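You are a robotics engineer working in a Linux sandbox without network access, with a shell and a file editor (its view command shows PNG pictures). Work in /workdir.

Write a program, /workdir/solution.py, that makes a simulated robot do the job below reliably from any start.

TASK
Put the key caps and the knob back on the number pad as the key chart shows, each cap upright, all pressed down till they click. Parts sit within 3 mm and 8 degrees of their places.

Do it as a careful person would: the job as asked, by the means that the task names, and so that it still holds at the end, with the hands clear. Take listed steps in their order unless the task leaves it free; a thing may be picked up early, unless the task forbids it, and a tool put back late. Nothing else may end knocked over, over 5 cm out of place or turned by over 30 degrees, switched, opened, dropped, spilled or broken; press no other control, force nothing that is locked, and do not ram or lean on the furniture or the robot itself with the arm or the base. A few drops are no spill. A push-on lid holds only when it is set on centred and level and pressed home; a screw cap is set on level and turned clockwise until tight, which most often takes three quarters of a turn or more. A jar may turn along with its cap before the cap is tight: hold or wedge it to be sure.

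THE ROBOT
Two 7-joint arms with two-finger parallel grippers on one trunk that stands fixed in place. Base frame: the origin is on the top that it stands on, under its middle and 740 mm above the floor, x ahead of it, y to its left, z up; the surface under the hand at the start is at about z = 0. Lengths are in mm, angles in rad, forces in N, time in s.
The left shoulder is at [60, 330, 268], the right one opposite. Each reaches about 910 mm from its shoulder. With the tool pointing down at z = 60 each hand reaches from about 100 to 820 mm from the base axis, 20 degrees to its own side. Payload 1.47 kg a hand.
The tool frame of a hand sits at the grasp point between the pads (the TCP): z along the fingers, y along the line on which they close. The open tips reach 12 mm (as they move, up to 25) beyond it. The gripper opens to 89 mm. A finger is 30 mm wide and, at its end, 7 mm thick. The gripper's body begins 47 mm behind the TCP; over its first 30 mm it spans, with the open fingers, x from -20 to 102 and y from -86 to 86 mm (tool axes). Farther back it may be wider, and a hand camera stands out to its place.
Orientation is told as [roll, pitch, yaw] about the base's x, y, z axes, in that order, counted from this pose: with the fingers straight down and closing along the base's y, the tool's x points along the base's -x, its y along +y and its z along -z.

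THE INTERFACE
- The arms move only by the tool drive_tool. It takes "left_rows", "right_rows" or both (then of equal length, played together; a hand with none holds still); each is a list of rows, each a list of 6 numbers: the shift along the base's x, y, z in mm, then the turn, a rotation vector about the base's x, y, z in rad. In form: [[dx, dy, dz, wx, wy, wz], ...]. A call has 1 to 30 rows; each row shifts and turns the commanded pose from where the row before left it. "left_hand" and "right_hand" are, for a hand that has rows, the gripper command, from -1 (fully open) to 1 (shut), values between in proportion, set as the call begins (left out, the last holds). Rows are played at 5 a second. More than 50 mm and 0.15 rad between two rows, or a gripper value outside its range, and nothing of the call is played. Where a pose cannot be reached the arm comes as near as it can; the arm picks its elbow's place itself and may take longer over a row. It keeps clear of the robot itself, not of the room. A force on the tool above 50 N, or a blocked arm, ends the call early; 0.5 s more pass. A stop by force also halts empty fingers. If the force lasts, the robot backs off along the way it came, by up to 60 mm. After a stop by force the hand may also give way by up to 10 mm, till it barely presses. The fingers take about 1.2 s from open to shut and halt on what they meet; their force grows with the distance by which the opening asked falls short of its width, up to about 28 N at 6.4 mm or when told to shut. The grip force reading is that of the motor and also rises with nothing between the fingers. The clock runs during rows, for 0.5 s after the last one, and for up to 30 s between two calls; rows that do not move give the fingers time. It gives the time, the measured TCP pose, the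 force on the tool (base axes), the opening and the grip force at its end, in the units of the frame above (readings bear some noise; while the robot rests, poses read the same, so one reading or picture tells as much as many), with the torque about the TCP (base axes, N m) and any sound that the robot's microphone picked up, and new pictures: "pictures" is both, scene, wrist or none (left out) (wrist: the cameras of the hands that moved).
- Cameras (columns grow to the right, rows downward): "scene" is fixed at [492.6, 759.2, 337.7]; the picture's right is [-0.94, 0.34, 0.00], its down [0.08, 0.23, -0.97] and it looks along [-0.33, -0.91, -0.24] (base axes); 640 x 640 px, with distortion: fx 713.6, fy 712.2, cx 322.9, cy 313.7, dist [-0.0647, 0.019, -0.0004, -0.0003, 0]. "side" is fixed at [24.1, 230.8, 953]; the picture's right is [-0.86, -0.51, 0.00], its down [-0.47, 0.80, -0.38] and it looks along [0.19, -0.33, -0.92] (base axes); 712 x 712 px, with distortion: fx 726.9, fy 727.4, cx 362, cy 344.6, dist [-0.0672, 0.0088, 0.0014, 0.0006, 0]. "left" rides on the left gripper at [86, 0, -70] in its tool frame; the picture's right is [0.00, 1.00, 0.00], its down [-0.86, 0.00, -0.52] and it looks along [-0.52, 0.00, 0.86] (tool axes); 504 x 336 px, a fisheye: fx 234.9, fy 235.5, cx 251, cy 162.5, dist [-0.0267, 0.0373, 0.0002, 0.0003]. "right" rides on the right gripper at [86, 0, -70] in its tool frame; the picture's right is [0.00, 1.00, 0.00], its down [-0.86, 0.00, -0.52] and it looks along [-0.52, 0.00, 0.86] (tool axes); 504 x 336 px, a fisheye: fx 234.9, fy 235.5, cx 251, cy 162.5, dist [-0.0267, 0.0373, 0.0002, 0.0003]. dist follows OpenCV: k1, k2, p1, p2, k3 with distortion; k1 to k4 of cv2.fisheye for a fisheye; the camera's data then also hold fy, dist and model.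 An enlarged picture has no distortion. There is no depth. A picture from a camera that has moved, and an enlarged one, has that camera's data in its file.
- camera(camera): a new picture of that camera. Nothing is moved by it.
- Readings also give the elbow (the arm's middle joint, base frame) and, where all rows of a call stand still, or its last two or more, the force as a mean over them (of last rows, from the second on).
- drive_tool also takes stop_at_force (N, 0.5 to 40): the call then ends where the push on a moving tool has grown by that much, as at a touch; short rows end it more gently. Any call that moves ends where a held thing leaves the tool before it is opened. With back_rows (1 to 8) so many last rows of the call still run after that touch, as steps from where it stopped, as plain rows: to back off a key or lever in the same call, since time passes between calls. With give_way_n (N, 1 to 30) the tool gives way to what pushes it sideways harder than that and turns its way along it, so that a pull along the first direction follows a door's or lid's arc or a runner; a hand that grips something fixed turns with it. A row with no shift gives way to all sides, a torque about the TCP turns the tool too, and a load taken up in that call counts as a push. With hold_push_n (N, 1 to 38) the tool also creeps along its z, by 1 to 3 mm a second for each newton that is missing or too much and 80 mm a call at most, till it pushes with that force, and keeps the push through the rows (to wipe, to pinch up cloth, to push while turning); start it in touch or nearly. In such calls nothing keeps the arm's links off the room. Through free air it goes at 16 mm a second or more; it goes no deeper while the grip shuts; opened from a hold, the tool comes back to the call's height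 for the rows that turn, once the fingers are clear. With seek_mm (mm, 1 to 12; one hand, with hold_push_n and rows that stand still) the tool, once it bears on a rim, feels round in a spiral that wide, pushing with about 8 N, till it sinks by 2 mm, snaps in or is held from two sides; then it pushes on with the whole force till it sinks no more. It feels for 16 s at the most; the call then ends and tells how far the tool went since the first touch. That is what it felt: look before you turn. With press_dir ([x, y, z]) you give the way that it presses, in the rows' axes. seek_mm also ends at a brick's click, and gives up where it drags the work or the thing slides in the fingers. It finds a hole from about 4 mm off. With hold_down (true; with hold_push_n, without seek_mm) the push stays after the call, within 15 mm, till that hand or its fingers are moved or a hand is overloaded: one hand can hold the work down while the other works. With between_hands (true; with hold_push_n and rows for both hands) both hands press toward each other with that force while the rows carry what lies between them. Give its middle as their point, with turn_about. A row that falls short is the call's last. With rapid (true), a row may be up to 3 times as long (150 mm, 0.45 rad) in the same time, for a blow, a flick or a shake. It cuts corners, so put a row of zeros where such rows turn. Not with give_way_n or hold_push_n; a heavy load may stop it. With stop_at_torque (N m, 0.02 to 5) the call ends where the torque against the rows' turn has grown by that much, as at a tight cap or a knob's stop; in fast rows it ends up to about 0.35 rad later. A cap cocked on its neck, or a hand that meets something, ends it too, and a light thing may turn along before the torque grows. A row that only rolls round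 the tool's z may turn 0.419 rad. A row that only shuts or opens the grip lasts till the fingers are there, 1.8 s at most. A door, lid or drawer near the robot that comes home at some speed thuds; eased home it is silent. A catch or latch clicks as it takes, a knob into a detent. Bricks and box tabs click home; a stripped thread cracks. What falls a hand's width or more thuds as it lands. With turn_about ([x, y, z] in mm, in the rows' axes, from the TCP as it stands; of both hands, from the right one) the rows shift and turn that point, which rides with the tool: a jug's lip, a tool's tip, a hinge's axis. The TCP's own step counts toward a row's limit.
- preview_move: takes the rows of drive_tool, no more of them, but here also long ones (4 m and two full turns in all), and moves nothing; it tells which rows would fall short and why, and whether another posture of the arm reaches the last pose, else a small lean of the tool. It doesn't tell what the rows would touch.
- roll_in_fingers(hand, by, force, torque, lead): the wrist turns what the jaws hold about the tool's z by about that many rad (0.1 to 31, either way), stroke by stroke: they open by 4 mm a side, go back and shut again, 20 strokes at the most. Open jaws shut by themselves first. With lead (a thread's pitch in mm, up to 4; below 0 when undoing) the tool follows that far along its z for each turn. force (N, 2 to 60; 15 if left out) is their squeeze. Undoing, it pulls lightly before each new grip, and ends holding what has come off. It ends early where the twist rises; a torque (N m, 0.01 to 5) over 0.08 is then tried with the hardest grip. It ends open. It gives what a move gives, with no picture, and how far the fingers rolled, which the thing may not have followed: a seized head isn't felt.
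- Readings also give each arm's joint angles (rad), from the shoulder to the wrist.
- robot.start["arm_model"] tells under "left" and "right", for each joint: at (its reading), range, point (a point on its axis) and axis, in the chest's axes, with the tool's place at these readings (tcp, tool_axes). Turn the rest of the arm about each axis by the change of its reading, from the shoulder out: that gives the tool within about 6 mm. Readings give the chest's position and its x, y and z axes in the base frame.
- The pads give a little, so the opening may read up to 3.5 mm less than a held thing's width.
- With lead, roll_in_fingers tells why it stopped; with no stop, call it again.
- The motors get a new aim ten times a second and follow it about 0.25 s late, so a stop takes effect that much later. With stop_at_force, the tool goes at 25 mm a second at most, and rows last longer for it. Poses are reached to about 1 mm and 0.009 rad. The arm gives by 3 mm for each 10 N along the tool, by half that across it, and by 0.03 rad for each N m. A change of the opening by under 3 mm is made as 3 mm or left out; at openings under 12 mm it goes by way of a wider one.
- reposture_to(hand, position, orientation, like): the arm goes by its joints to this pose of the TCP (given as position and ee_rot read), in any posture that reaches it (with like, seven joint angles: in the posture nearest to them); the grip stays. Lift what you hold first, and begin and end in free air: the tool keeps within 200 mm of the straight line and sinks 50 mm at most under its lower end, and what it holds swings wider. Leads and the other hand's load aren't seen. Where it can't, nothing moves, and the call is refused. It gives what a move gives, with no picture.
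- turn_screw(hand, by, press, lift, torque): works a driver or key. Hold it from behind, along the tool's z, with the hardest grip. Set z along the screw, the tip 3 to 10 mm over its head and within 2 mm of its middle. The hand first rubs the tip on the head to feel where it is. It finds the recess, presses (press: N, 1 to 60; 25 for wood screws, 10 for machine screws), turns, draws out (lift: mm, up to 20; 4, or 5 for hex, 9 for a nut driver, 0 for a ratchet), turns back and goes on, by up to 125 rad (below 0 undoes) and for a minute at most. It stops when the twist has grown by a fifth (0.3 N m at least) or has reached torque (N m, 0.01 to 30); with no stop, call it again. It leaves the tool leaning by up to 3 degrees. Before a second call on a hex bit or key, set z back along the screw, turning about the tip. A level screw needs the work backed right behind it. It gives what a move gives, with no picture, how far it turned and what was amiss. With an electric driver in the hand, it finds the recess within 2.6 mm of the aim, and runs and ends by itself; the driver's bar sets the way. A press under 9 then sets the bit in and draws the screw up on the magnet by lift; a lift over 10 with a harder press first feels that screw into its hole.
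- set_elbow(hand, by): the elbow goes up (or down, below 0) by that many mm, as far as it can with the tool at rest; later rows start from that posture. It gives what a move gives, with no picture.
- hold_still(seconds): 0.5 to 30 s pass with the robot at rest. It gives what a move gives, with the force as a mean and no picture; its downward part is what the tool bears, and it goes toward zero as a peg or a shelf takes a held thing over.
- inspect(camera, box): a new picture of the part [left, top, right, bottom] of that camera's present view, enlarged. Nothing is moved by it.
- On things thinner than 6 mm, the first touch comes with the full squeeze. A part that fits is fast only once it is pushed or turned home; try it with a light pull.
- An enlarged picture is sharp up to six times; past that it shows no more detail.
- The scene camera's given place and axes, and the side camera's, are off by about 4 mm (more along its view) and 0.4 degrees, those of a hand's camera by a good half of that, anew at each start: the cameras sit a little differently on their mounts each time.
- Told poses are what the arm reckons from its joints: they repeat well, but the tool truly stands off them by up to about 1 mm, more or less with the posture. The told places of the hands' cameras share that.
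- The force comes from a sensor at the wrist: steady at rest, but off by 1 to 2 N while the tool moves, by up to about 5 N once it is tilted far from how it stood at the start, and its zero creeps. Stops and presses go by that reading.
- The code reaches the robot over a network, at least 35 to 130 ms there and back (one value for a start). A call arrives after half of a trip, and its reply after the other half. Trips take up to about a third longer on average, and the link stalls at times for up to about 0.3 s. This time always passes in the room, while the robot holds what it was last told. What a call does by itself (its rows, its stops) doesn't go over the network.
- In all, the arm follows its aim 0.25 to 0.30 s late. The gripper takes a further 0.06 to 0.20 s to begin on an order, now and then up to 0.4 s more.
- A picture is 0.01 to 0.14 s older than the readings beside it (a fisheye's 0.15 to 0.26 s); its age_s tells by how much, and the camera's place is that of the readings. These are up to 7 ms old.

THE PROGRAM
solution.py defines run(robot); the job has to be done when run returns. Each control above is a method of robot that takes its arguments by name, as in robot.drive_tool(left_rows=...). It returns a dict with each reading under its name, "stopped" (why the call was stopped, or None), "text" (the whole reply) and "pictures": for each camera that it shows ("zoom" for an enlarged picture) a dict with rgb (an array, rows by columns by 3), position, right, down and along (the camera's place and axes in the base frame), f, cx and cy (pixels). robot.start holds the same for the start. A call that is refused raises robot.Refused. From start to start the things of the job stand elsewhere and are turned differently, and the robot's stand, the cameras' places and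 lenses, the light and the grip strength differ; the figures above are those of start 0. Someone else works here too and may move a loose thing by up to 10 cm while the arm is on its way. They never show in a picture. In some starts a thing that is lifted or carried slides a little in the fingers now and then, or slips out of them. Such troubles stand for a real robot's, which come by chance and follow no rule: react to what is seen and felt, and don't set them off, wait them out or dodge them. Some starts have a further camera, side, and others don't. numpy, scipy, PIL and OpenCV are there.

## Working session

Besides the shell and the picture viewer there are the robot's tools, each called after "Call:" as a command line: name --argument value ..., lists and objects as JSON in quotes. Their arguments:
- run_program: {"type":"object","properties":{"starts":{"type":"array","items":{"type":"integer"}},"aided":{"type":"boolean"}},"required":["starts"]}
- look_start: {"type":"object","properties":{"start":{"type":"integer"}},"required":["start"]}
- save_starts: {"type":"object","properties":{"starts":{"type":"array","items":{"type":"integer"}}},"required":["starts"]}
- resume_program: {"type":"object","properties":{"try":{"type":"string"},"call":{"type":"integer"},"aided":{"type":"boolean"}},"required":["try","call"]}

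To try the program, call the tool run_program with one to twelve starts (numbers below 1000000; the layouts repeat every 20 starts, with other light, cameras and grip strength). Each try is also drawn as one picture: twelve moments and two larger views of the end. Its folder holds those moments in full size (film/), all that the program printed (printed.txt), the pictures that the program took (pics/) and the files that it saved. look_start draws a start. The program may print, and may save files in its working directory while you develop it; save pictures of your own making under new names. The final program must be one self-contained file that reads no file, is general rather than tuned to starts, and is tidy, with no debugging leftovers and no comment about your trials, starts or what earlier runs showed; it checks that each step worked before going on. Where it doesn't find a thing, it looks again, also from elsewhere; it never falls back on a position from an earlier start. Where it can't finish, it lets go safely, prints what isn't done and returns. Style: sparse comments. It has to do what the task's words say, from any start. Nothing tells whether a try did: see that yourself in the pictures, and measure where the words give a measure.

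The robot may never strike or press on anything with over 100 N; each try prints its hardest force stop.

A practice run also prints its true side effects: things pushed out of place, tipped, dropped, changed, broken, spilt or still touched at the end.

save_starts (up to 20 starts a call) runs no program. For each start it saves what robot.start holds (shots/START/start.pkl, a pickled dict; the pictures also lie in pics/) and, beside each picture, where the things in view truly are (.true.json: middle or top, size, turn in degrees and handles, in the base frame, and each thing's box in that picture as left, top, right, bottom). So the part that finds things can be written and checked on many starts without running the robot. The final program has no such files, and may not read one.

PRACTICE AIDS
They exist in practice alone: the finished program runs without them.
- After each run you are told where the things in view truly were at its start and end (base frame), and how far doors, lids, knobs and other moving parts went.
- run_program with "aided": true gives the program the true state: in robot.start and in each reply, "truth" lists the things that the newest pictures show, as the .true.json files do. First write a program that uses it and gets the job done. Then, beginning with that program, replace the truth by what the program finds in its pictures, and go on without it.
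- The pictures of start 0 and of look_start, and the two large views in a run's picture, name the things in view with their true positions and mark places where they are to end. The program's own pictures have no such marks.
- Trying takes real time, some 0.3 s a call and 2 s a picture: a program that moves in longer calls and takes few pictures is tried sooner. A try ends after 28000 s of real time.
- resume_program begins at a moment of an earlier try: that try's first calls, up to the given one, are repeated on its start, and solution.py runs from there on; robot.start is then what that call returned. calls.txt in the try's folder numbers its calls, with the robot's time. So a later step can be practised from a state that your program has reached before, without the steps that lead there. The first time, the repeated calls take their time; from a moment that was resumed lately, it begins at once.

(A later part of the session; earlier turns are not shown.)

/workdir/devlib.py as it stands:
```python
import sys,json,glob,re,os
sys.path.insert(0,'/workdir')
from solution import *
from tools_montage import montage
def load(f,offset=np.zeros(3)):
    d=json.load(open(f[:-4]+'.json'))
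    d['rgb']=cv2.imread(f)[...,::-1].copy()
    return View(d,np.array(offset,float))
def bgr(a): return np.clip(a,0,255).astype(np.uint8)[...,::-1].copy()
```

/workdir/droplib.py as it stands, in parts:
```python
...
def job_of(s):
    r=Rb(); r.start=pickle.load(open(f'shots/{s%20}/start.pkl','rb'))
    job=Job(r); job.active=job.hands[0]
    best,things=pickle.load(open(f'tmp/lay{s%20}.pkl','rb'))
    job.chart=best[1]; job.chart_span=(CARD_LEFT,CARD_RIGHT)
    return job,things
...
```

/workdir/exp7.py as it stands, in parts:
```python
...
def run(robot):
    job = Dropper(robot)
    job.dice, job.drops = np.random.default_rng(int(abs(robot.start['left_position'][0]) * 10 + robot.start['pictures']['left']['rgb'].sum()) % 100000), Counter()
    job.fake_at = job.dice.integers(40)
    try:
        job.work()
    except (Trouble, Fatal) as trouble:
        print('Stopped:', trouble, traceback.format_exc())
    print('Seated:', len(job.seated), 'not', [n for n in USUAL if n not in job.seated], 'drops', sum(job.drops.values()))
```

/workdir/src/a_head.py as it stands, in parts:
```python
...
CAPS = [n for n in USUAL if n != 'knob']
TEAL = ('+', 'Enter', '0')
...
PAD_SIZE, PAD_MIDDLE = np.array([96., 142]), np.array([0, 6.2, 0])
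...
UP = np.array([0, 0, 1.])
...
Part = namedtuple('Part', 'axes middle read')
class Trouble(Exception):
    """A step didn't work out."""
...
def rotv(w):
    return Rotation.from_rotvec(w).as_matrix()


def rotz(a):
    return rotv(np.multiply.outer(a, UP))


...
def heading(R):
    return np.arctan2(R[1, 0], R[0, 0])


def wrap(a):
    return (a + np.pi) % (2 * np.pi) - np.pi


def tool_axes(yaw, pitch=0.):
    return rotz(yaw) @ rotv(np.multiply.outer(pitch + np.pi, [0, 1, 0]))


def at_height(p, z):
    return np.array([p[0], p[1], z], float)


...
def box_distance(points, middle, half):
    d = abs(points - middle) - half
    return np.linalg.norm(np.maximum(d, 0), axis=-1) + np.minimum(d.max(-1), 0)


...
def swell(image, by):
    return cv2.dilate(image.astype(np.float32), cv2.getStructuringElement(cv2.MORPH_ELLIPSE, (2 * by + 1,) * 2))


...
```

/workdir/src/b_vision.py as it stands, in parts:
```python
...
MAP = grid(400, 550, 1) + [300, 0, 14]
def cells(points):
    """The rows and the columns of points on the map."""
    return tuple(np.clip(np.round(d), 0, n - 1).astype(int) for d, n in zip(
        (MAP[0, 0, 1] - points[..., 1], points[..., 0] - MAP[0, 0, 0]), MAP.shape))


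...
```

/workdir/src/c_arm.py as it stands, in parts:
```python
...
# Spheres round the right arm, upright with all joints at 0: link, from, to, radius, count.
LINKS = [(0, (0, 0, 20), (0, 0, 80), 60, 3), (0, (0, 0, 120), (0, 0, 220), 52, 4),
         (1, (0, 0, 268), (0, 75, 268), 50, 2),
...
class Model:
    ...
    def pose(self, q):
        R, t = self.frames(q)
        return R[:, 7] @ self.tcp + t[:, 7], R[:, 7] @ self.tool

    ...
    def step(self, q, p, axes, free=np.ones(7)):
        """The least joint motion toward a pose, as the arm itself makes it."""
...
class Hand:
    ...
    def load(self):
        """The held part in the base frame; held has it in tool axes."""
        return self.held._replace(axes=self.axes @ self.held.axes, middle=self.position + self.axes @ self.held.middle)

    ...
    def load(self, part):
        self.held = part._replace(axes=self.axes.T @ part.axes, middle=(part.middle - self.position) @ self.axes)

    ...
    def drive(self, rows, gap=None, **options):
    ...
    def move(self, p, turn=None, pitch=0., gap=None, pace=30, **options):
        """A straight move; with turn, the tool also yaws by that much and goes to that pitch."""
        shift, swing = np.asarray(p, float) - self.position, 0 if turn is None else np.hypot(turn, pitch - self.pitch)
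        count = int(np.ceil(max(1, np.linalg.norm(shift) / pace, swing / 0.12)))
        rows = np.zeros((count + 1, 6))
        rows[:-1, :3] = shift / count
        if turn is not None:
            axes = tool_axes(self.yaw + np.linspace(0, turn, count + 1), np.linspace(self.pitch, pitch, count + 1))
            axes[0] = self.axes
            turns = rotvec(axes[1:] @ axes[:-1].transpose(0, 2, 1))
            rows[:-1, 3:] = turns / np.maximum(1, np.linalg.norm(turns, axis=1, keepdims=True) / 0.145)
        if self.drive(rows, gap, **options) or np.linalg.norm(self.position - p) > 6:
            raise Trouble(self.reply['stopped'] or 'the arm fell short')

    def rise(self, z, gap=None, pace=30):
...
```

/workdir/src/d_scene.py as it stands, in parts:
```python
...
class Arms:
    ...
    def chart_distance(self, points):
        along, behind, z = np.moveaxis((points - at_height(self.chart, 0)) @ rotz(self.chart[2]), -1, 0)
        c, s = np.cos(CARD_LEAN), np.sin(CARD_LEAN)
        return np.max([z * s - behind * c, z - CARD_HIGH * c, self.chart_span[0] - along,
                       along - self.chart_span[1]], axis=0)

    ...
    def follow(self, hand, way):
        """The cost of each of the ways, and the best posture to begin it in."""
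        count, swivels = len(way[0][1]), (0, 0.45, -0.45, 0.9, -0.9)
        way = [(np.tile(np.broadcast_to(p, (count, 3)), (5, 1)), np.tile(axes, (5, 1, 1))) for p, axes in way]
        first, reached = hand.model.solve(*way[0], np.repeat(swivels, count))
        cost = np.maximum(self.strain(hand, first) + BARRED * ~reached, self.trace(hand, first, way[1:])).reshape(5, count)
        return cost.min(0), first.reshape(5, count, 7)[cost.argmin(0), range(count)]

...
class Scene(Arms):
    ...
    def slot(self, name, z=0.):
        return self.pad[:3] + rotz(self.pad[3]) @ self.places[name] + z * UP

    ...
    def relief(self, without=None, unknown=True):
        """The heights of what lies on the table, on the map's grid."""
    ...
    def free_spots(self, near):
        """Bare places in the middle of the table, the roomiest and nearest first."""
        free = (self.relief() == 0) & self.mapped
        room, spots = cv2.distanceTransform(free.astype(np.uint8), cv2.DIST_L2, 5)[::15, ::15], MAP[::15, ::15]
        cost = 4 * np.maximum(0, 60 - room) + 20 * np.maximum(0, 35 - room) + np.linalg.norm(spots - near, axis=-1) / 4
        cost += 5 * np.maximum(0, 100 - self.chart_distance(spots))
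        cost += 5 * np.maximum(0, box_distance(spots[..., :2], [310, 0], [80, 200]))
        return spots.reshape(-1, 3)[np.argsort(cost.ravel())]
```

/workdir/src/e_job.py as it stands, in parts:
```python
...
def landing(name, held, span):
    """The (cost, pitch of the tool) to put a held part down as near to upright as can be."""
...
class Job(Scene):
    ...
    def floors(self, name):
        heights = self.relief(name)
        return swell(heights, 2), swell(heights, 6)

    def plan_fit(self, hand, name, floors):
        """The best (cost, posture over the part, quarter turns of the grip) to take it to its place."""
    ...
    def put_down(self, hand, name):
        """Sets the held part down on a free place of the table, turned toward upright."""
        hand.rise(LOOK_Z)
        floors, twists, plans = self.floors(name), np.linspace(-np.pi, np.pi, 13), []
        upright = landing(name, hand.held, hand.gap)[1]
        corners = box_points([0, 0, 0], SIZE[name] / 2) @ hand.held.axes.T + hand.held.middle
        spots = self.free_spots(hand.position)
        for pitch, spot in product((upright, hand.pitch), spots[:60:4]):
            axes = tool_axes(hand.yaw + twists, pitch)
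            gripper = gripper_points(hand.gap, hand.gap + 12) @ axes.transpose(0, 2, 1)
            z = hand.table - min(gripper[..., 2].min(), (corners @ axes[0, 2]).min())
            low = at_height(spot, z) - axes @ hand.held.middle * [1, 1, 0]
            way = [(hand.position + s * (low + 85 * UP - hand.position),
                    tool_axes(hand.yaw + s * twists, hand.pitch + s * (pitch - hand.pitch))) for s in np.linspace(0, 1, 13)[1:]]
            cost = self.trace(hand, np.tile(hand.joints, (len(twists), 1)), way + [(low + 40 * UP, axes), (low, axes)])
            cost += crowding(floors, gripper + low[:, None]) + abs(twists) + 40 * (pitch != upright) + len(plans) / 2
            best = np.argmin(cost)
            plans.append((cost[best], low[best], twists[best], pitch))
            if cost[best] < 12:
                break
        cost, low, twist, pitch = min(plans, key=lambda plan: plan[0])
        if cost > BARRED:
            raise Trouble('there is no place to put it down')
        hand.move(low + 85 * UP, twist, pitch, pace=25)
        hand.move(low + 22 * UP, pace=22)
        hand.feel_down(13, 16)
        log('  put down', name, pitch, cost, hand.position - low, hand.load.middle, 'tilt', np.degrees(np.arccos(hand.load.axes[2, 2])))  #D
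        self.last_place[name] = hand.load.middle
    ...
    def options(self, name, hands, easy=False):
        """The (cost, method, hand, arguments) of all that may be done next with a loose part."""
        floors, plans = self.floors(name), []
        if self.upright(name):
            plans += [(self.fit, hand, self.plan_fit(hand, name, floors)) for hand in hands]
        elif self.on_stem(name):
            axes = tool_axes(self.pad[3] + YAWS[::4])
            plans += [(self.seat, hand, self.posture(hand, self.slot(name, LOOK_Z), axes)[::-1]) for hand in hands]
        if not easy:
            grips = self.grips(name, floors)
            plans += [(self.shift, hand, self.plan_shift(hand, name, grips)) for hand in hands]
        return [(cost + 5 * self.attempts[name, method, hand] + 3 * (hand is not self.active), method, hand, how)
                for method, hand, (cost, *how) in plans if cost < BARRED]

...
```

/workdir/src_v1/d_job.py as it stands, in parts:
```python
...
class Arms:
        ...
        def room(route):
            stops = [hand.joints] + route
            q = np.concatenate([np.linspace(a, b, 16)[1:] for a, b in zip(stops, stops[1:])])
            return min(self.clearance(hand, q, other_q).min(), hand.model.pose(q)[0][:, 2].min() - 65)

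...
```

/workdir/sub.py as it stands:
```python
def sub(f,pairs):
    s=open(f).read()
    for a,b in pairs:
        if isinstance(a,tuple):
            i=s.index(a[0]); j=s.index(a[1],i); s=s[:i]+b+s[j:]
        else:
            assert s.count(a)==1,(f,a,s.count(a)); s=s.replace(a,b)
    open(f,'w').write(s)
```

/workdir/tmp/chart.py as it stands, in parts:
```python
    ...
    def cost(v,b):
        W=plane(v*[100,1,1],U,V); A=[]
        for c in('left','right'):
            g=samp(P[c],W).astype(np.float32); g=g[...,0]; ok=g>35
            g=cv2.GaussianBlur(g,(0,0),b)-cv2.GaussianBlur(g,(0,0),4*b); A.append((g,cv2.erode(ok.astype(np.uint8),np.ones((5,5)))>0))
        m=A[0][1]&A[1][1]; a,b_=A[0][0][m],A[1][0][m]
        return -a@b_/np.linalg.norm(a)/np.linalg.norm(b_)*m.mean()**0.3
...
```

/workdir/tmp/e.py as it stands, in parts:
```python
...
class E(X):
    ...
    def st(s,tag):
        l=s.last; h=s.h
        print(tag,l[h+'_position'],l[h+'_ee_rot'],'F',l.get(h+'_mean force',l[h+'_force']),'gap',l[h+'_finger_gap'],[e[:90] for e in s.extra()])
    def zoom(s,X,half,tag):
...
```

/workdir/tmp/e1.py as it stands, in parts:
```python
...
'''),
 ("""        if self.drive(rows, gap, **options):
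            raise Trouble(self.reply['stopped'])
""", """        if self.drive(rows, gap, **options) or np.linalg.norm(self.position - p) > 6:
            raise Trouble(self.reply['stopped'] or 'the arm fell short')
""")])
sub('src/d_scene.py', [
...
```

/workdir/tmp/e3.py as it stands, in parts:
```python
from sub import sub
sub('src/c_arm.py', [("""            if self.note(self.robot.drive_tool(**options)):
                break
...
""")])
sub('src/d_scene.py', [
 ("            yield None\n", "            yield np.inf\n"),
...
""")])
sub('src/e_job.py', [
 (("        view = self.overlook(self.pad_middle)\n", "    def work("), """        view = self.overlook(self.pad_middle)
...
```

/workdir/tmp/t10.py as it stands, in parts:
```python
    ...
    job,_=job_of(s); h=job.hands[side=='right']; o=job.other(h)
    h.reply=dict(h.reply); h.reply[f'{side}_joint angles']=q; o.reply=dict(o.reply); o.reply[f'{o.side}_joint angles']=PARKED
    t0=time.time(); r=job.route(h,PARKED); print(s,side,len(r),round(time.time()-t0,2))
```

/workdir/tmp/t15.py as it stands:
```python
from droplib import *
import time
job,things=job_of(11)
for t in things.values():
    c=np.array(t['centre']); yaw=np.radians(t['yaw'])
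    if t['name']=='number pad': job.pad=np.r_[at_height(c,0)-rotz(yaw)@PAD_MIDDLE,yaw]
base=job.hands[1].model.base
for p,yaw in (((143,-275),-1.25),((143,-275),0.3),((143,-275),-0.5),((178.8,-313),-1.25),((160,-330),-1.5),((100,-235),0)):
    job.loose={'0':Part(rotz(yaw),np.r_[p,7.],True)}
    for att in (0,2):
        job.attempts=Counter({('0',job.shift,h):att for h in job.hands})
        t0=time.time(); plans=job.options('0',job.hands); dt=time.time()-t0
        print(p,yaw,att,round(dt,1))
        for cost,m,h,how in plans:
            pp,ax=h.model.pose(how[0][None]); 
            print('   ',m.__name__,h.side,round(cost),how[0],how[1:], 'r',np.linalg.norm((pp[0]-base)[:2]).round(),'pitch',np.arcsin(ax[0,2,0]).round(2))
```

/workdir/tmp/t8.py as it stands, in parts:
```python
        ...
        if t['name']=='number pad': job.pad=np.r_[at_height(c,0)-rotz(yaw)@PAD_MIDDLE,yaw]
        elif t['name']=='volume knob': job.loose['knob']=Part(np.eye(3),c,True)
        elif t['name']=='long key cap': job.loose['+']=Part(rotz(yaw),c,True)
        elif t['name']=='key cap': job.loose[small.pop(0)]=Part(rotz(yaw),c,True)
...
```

```bash
cd /workdir && cat > tmp/t16.py <<'EOF'
from droplib import *
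job,things=job_of(5)
for t in things.values():
    c=np.array(t['centre']); yaw=np.radians(t['yaw'])
    if t['name']=='number pad': job.pad=np.r_[at_height(c,0)-rotz(yaw)@PAD_MIDDLE,yaw]
job.seated=set(CAPS)-{'0','5'}
print(job.slot('0'), job.room)
for p in ((305,-185),(300,-60),(380,-60),(330,190)):
  for yaw in np.arange(0,2*np.pi,np.pi/4):
    job.loose={'0':Part(rotz(job.pad[3]+yaw),np.r_[p,7.],True)}
    f=job.floors('0')
    print(p,round(yaw,1),[round(job.plan_fit(h,'0',f)[0]) for h in job.hands],end=' | ')
  print()
for h in job.hands:
    print(h.side, job.follow(h,[(job.slot('0',56),tool_axes(job.pad[3]+np.array([0,np.pi])))]))
EOF
python3 - < tmp/t16.py
```

```text
[238.66 124.3    0.  ] [[-350. -486.]
 [ 700.  700.]]
(305, -185) 0.0 [39, 32] | (305, -185) 0.8 [26, 33] | (305, -185) 1.6 [29, 33] | (305, -185) 2.4 [30, 197] | (305, -185) 3.1 [33, 34] | (305, -185) 3.9 [38, 33] | (305, -185) 4.7 [38, 33] | (305, -185) 5.5 [37, 33] | 
(300, -60) 0.0 [34, 0] | (300, -60) 0.8 [33, 1] | (300, -60) 1.6 [33, 1] | (300, -60) 2.4 [32, 86] | (300, -60) 3.1 [32, 96] | (300, -60) 3.9 [38, 2] | (300, -60) 4.7 [36, 1] | (300, -60) 5.5 [35, 1] | 
(380, -60) 0.0 [33, 2] | (380, -60) 0.8 [34, 1] | (380, -60) 1.6 [34, 1] | (380, -60) 2.4 [35, 69] | (380, -60) 3.1 [30, 50] | (380, -60) 3.9 [38, 2] | (380, -60) 4.7 [38, 20] | (380, -60) 5.5 [32, 9] | 
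(330, 190) 0.0 [37, 0] | (330, 190) 0.8 [40, 1] | (330, 190) 1.6 [40, 2] | (330, 190) 2.4 [13, 2] | (330, 190) 3.1 [29, 58] | (330, 190) 3.9 [34, 3] | (330, 190) 4.7 [37, 2] | (330, 190) 5.5 [37, 1] | 
left (array([34.65, 34.77]), array([[ 1.61, -0.44, -0.9 ,  2.91, -0.62,  0.61,  2.51],
       [ 1.61, -0.44, -0.9 ,  2.91, -0.62,  0.61, -0.63]]))
right (array([ 0.  , 77.53]), array([[ 1.2 ,  0.32,  0.  ,  2.17, -0.  ,  0.65, -0.03],
       [ 2.07,  0.52, -0.9 ,  2.14,  0.59,  0.76,  2.7 ]]))
```

```bash
cd /workdir && cat > tmp/e4.py <<'EOF'
from sub import sub
sub('src/c_arm.py', [("(0, (0, 0, 20), (0, 0, 80), 60, 3)", "(0, (0, 0, 20), (0, 0, 80), 65, 3)"),
("""        if self.drive(rows, gap, **options) or np.linalg.norm(self.position - p) > 6:
            raise Trouble(self.reply['stopped'] or 'the arm fell short')
""", """        if self.drive(rows, gap, **options):
            raise Trouble(self.reply['stopped'])
        if 'out of reach' in self.reply['text'] and np.linalg.norm(self.position - p) > 4:
            raise Trouble('the arm fell short')
""")])
sub('src/d_scene.py', [
("""        return spots.reshape(-1, 3)[np.argsort(cost.ravel())]
""", """        for _ in range(14):
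            spot = spots.reshape(-1, 3)[np.argmin(cost)]
            cost[np.linalg.norm(spots - spot, axis=-1) < 40] = np.inf
            yield spot, max(0, 45 - room.ravel()[np.argmin(np.linalg.norm(spots - spot, axis=-1))])
""")])
EOF
sed -n '/def free_spots/,$p' src/d_scene.py
```

```text
    def free_spots(self, near):
        """Bare places in the middle of the table, the roomiest and nearest first."""
        free = (self.relief() == 0) & self.mapped
        room, spots = cv2.distanceTransform(free.astype(np.uint8), cv2.DIST_L2, 5)[::15, ::15], MAP[::15, ::15]
        cost = 4 * np.maximum(0, 60 - room) + 20 * np.maximum(0, 35 - room) + np.linalg.norm(spots - near, axis=-1) / 4
        cost += 5 * np.maximum(0, 100 - self.chart_distance(spots))
        cost += 5 * np.maximum(0, box_distance(spots[..., :2], [310, 0], [80, 200]))
        return spots.reshape(-1, 3)[np.argsort(cost.ravel())]
```

```bash
cd /workdir && cat > tmp/e4.py <<'EOF'
from sub import sub
sub('src/c_arm.py', [("(0, (0, 0, 20), (0, 0, 80), 60, 3)", "(0, (0, 0, 20), (0, 0, 80), 65, 3)"),
("""        if self.drive(rows, gap, **options) or np.linalg.norm(self.position - p) > 6:
            raise Trouble(self.reply['stopped'] or 'the arm fell short')
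""", """        if self.drive(rows, gap, **options):
            raise Trouble(self.reply['stopped'])
        if 'out of reach' in self.reply['text'] and np.linalg.norm(self.position - p) > 4:
            raise Trouble('the arm fell short')
""")])
s=open('src/d_scene.py').read()
s=s[:s.index('    def free_spots')]+'''    def free_spots(self, near):
        """The (cost, place) of bare places in the middle of the table, the roomiest and nearest first."""
        free = (self.relief() == 0) & self.mapped
        room, spots = cv2.distanceTransform(free.astype(np.uint8), cv2.DIST_L2, 5)[::15, ::15], MAP[::15, ::15]
        cost = (60 - room).clip(0) / 2 + 3 * (35 - room).clip(0) + np.linalg.norm(spots - near, axis=-1) / 40
        cost += (100 - self.chart_distance(spots)).clip(0) + box_distance(spots[..., :2], [310, 0], [80, 200]).clip(0)
        for _ in range(16):
            spot = spots.reshape(-1, 3)[np.argmin(cost)]
            yield cost.min(), spot
            cost[np.linalg.norm(spots - spot, axis=-1) < 40] = np.inf


'''
open('src/d_scene.py','w').write(s)
sub('src/e_job.py', [
("""        spots = self.free_spots(hand.position)
        for pitch, spot in product((upright, hand.pitch), spots[:60:4]):
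""", """        askew = abs(wrap(heading(hand.load.axes) + twists - self.pad[3]))
        for pitch, (dislike, spot) in product((upright, hand.pitch), self.free_spots(self.slot(name))):
"""),
("""+ abs(twists) + 40 * (pitch != upright) + len(plans) / 2
""", """+ dislike + askew + abs(twists) / 2 + 50 * (pitch != upright)
"""),
("            if cost[best] < 12:\n", "            if cost[best] < dislike + 6:\n"),
("""        return [(cost + 5 * self.attempts[name, method, hand] + 3""", """        return [(cost + 8 * self.attempts[name, method, hand] + 3"""),
])
EOF
python3 - < tmp/e4.py; python3 build.py; python3 - < tmp/t15.py 2>&1 | grep -v right | head -12; cat > tmp/t17.py <<'EOF'
from droplib import *
import time
class Done(Exception): pass
def setq(hand,q,gap):
    p,a=hand.model.pose(q[None]); hand.reply=dict(hand.reply)
    hand.reply[hand.side+'_position']=p[0]; hand.reply[hand.side+'_ee_rot']=Rotation.from_matrix(a[0]@tool_axes(0.).T).as_euler('xyz'); hand.reply[hand.side+'_joint angles']=q; hand.reply[hand.side+'_finger_gap']=gap
rng=np.random.default_rng(1); out=[]
for s in range(0,20):
    job,things=job_of(s); small=[n for n in CAPS if n not in TEAL]
    for t in things.values():
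        c=np.array(t['centre']); yaw=np.radians(t['yaw'])
        if t['name']=='number pad': job.pad=np.r_[at_height(c,0)-rotz(yaw)@PAD_MIDDLE,yaw]
        elif t['name']=='volume knob': job.loose['knob']=Part(np.eye(3),c,True)
        elif t['name']=='long key cap': job.loose['+']=Part(rotz(yaw),c,True)
        elif t['name']=='key cap': job.loose[small.pop(0)]=Part(rotz(yaw),c,True)
    job.mapped[:]=True
    for k in range(2):
        while True:
            p=np.r_[rng.uniform(150,400),rng.uniform(-250,250),7.]
            if swell(job.relief(),25)[cells(p)]==0 and job.chart_distance(p)>40: break
        job.loose['3']=Part(rotz(rng.uniform(0,6.3))@rotv([1.66,0,0]),p,False)
        plans=job.options('3',job.hands); cost,m,hand,(q,place,span)=min(plans,key=lambda p:p[0])
        part=job.loose.pop('3')
        axes=hand.model.pose(q[None])[1]
        for z in (50,0): q=hand.model.step(hand.model.step(q[None],place+z*UP,axes),place+z*UP,axes)[0]
        setq(hand,q,17.6); hand.load=part
        q=hand.model.step(hand.model.step(q[None],at_height(place,110),axes),at_height(place,110),axes)[0]; setq(hand,q,17.6)
        def move(p,turn=None,pitch=0.,**k): raise Done(p,turn,pitch)
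        hand.move=move
        import solution
        t0=time.time()
        up=landing('3',hand.held,17.6)[1]
        try: job.put_down(hand,'3')
        except Done as d: print(s,hand.side,p[:2].round(),round(cost),'->',d.args[0][:2].round(),round(d.args[1],1),round(d.args[2],2),'OK' if d.args[2]==up else 'NOT UPRIGHT',round(time.time()-t0,1))
        except Trouble as t: print(s,t)
        hand.held=None
EOF
python3 - < tmp/t17.py; rm -f log.txt
```

```text
(143, -275) -1.25 0 2.3
    shift left 40 [1.34 0.55 0.   1.6  0.3  0.98 1.49] [array([ 152.79, -271.75,   28.67]), np.float64(37.19999999999999)] r 109.0 pitch -0.25
(143, -275) -1.25 2 2.1
    shift left 56 [1.34 0.55 0.   1.6  0.3  0.98 1.49] [array([ 152.79, -271.75,   28.67]), np.float64(37.19999999999999)] r 109.0 pitch -0.25
(143, -275) 0.3 0 2.3
    shift left 53 [1.34 0.56 0.   1.6  0.3  0.99 1.47] [array([ 153.04, -271.89,   29.43]), np.float64(18.0)] r 110.0 pitch -0.25
(143, -275) 0.3 2 1.4
    shift left 78 [1.29 0.47 0.   1.78 0.59 0.84 1.49] [array([ 157.93, -264.78,   30.38]), np.float64(27.594000704868165)] r 117.0 pitch -0.45
(143, -275) -0.5 0 1.3
    shift left 46 [1.38 0.43 0.   1.84 0.25 0.69 2.28] [array([ 147.95, -265.94,   28.67]), np.float64(37.20000000000002)] r 109.0 pitch -0.25
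(143, -275) -0.5 2 1.2
    shift left 62 [1.38 0.43 0.   1.84 0.25 0.69 2.28] [array([ 147.95, -265.94,   28.67]), np.float64(37.20000000000002)] r 109.0 pitch -0.25
0 left [278. 225.] 28 -> [ 292. -193.] -2.1 1.0 OK 0.1
0 right [157. 127.] 35 -> [249. 170.] 1.0 1.0 OK 0.2
1 left [184. -48.] 28 -> [ 247. -181.] -2.6 1.0 OK 0.1
1 left [ 219. -170.] 28 -> [ 263. -143.] -1.6 1.0 OK 0.1
2 left [ 279. -192.] 29 -> [ 322. -150.] 1.0 1.0 OK 0.1
2 left [166.  71.] 47 -> [ 353. -177.] -0.5 1.0 OK 0.2
3 left [ 298. -120.] 28 -> [ 293. -139.] -0.5 1.0 OK 0.2
3 left [ 338. -176.] 28 -> [ 293. -141.] -0.5 1.0 OK 0.2
4 left [198. 151.] 31 -> [ 321. -157.] -2.1 0.75 OK 0.2
4 left [365. 188.] 28 -> [ 317. -197.] -1.6 1.0 OK 0.4
5 left [ 219. -246.] 29 -> [ 248. -162.] 1.0 1.0 OK 0.2
5 left [ 220. -142.] 28 -> [ 247. -164.] 1.0 1.0 OK 0.2
6 left [351. 232.] 28 -> [ 362. -138.] 0.5 1.0 OK 0.5
6 left [156.  87.] 36 -> [ 367. -155.] 2.6 1.0 OK 0.2
7 right [357. 193.] 31 -> [263. 129.] 0.5 1.0 OK 0.2
7 left [211. 134.] 28 -> [ 363. -196.] 0.0 1.0 OK 0.4
8 left [ 358. -219.] 28 -> [ 248. -186.] -0.5 1.0 OK 0.1
8 left [191. -62.] 28 -> [ 347. -198.] -0.5 1.0 OK 0.3
9 right [176.  67.] 31 -> [263. 186.] 2.1 1.0 OK 0.2
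9 left [331.  77.] 28 -> [ 360. -187.] -1.0 1.0 OK 0.6
10 left [ 214. -213.] 28 -> [ 260. -190.] -2.6 1.0 OK 1.2
10 left [ 242. -195.] 28 -> [ 258. -188.] -2.1 1.0 OK 0.2
11 left [228.  38.] 28 -> [ 346. -156.] -0.5 1.0 OK 0.3
11 left [379.  95.] 28 -> [ 317. -170.] -1.6 1.0 OK 1.2
12 left [169.  -6.] 28 -> [ 363. -175.] 0.5 1.0 OK 0.4
12 left [183.   3.] 50 -> [236.  83.] -0.5 0.0 OK 0.2
13 right [224. 134.] 31 -> [301. 161.] 0.5 1.0 OK 0.6
13 right [187. 232.] 40 -> [248.  98.] 2.1 1.0 OK 0.3
14 left [224. 173.] 30 -> [ 285. -138.] -0.5 1.0 OK 1.4
14 left [ 248. -134.] 28 -> [ 290. -190.] 0.0 1.0 OK 0.2
15 right [248. 237.] 41 -> [243. 202.] 0.5 1.0 OK 0.5
15 left [ 385. -149.] 31 -> [ 315. -185.] -0.5 1.0 OK 0.2
16 right [202. 203.] 32 -> [382. 172.] 3.1 1.0 OK 1.2
16 left [226. 250.] 31 -> [ 404. -150.] -2.1 1.0 OK 0.4
17 left [362.  53.] 28 -> [ 250. -158.] -0.5 1.0 OK 0.2
17 left [ 269. -186.] 28 -> [248. -98.] -3.1 1.0 OK 0.1
18 right [169. 231.] 55 -> [280.  56.] 1.6 -0.25 OK 0.1
18 left [ 303. -233.] 28 -> [ 372. -183.] -1.6 1.0 OK 0.4
19 left [186. 109.] 31 -> [255. -58.] -0.5 0.75 OK 0.2
19 left [ 184. -227.] 28 -> [ 275. -100.] -2.1 1.0 OK 0.2
```

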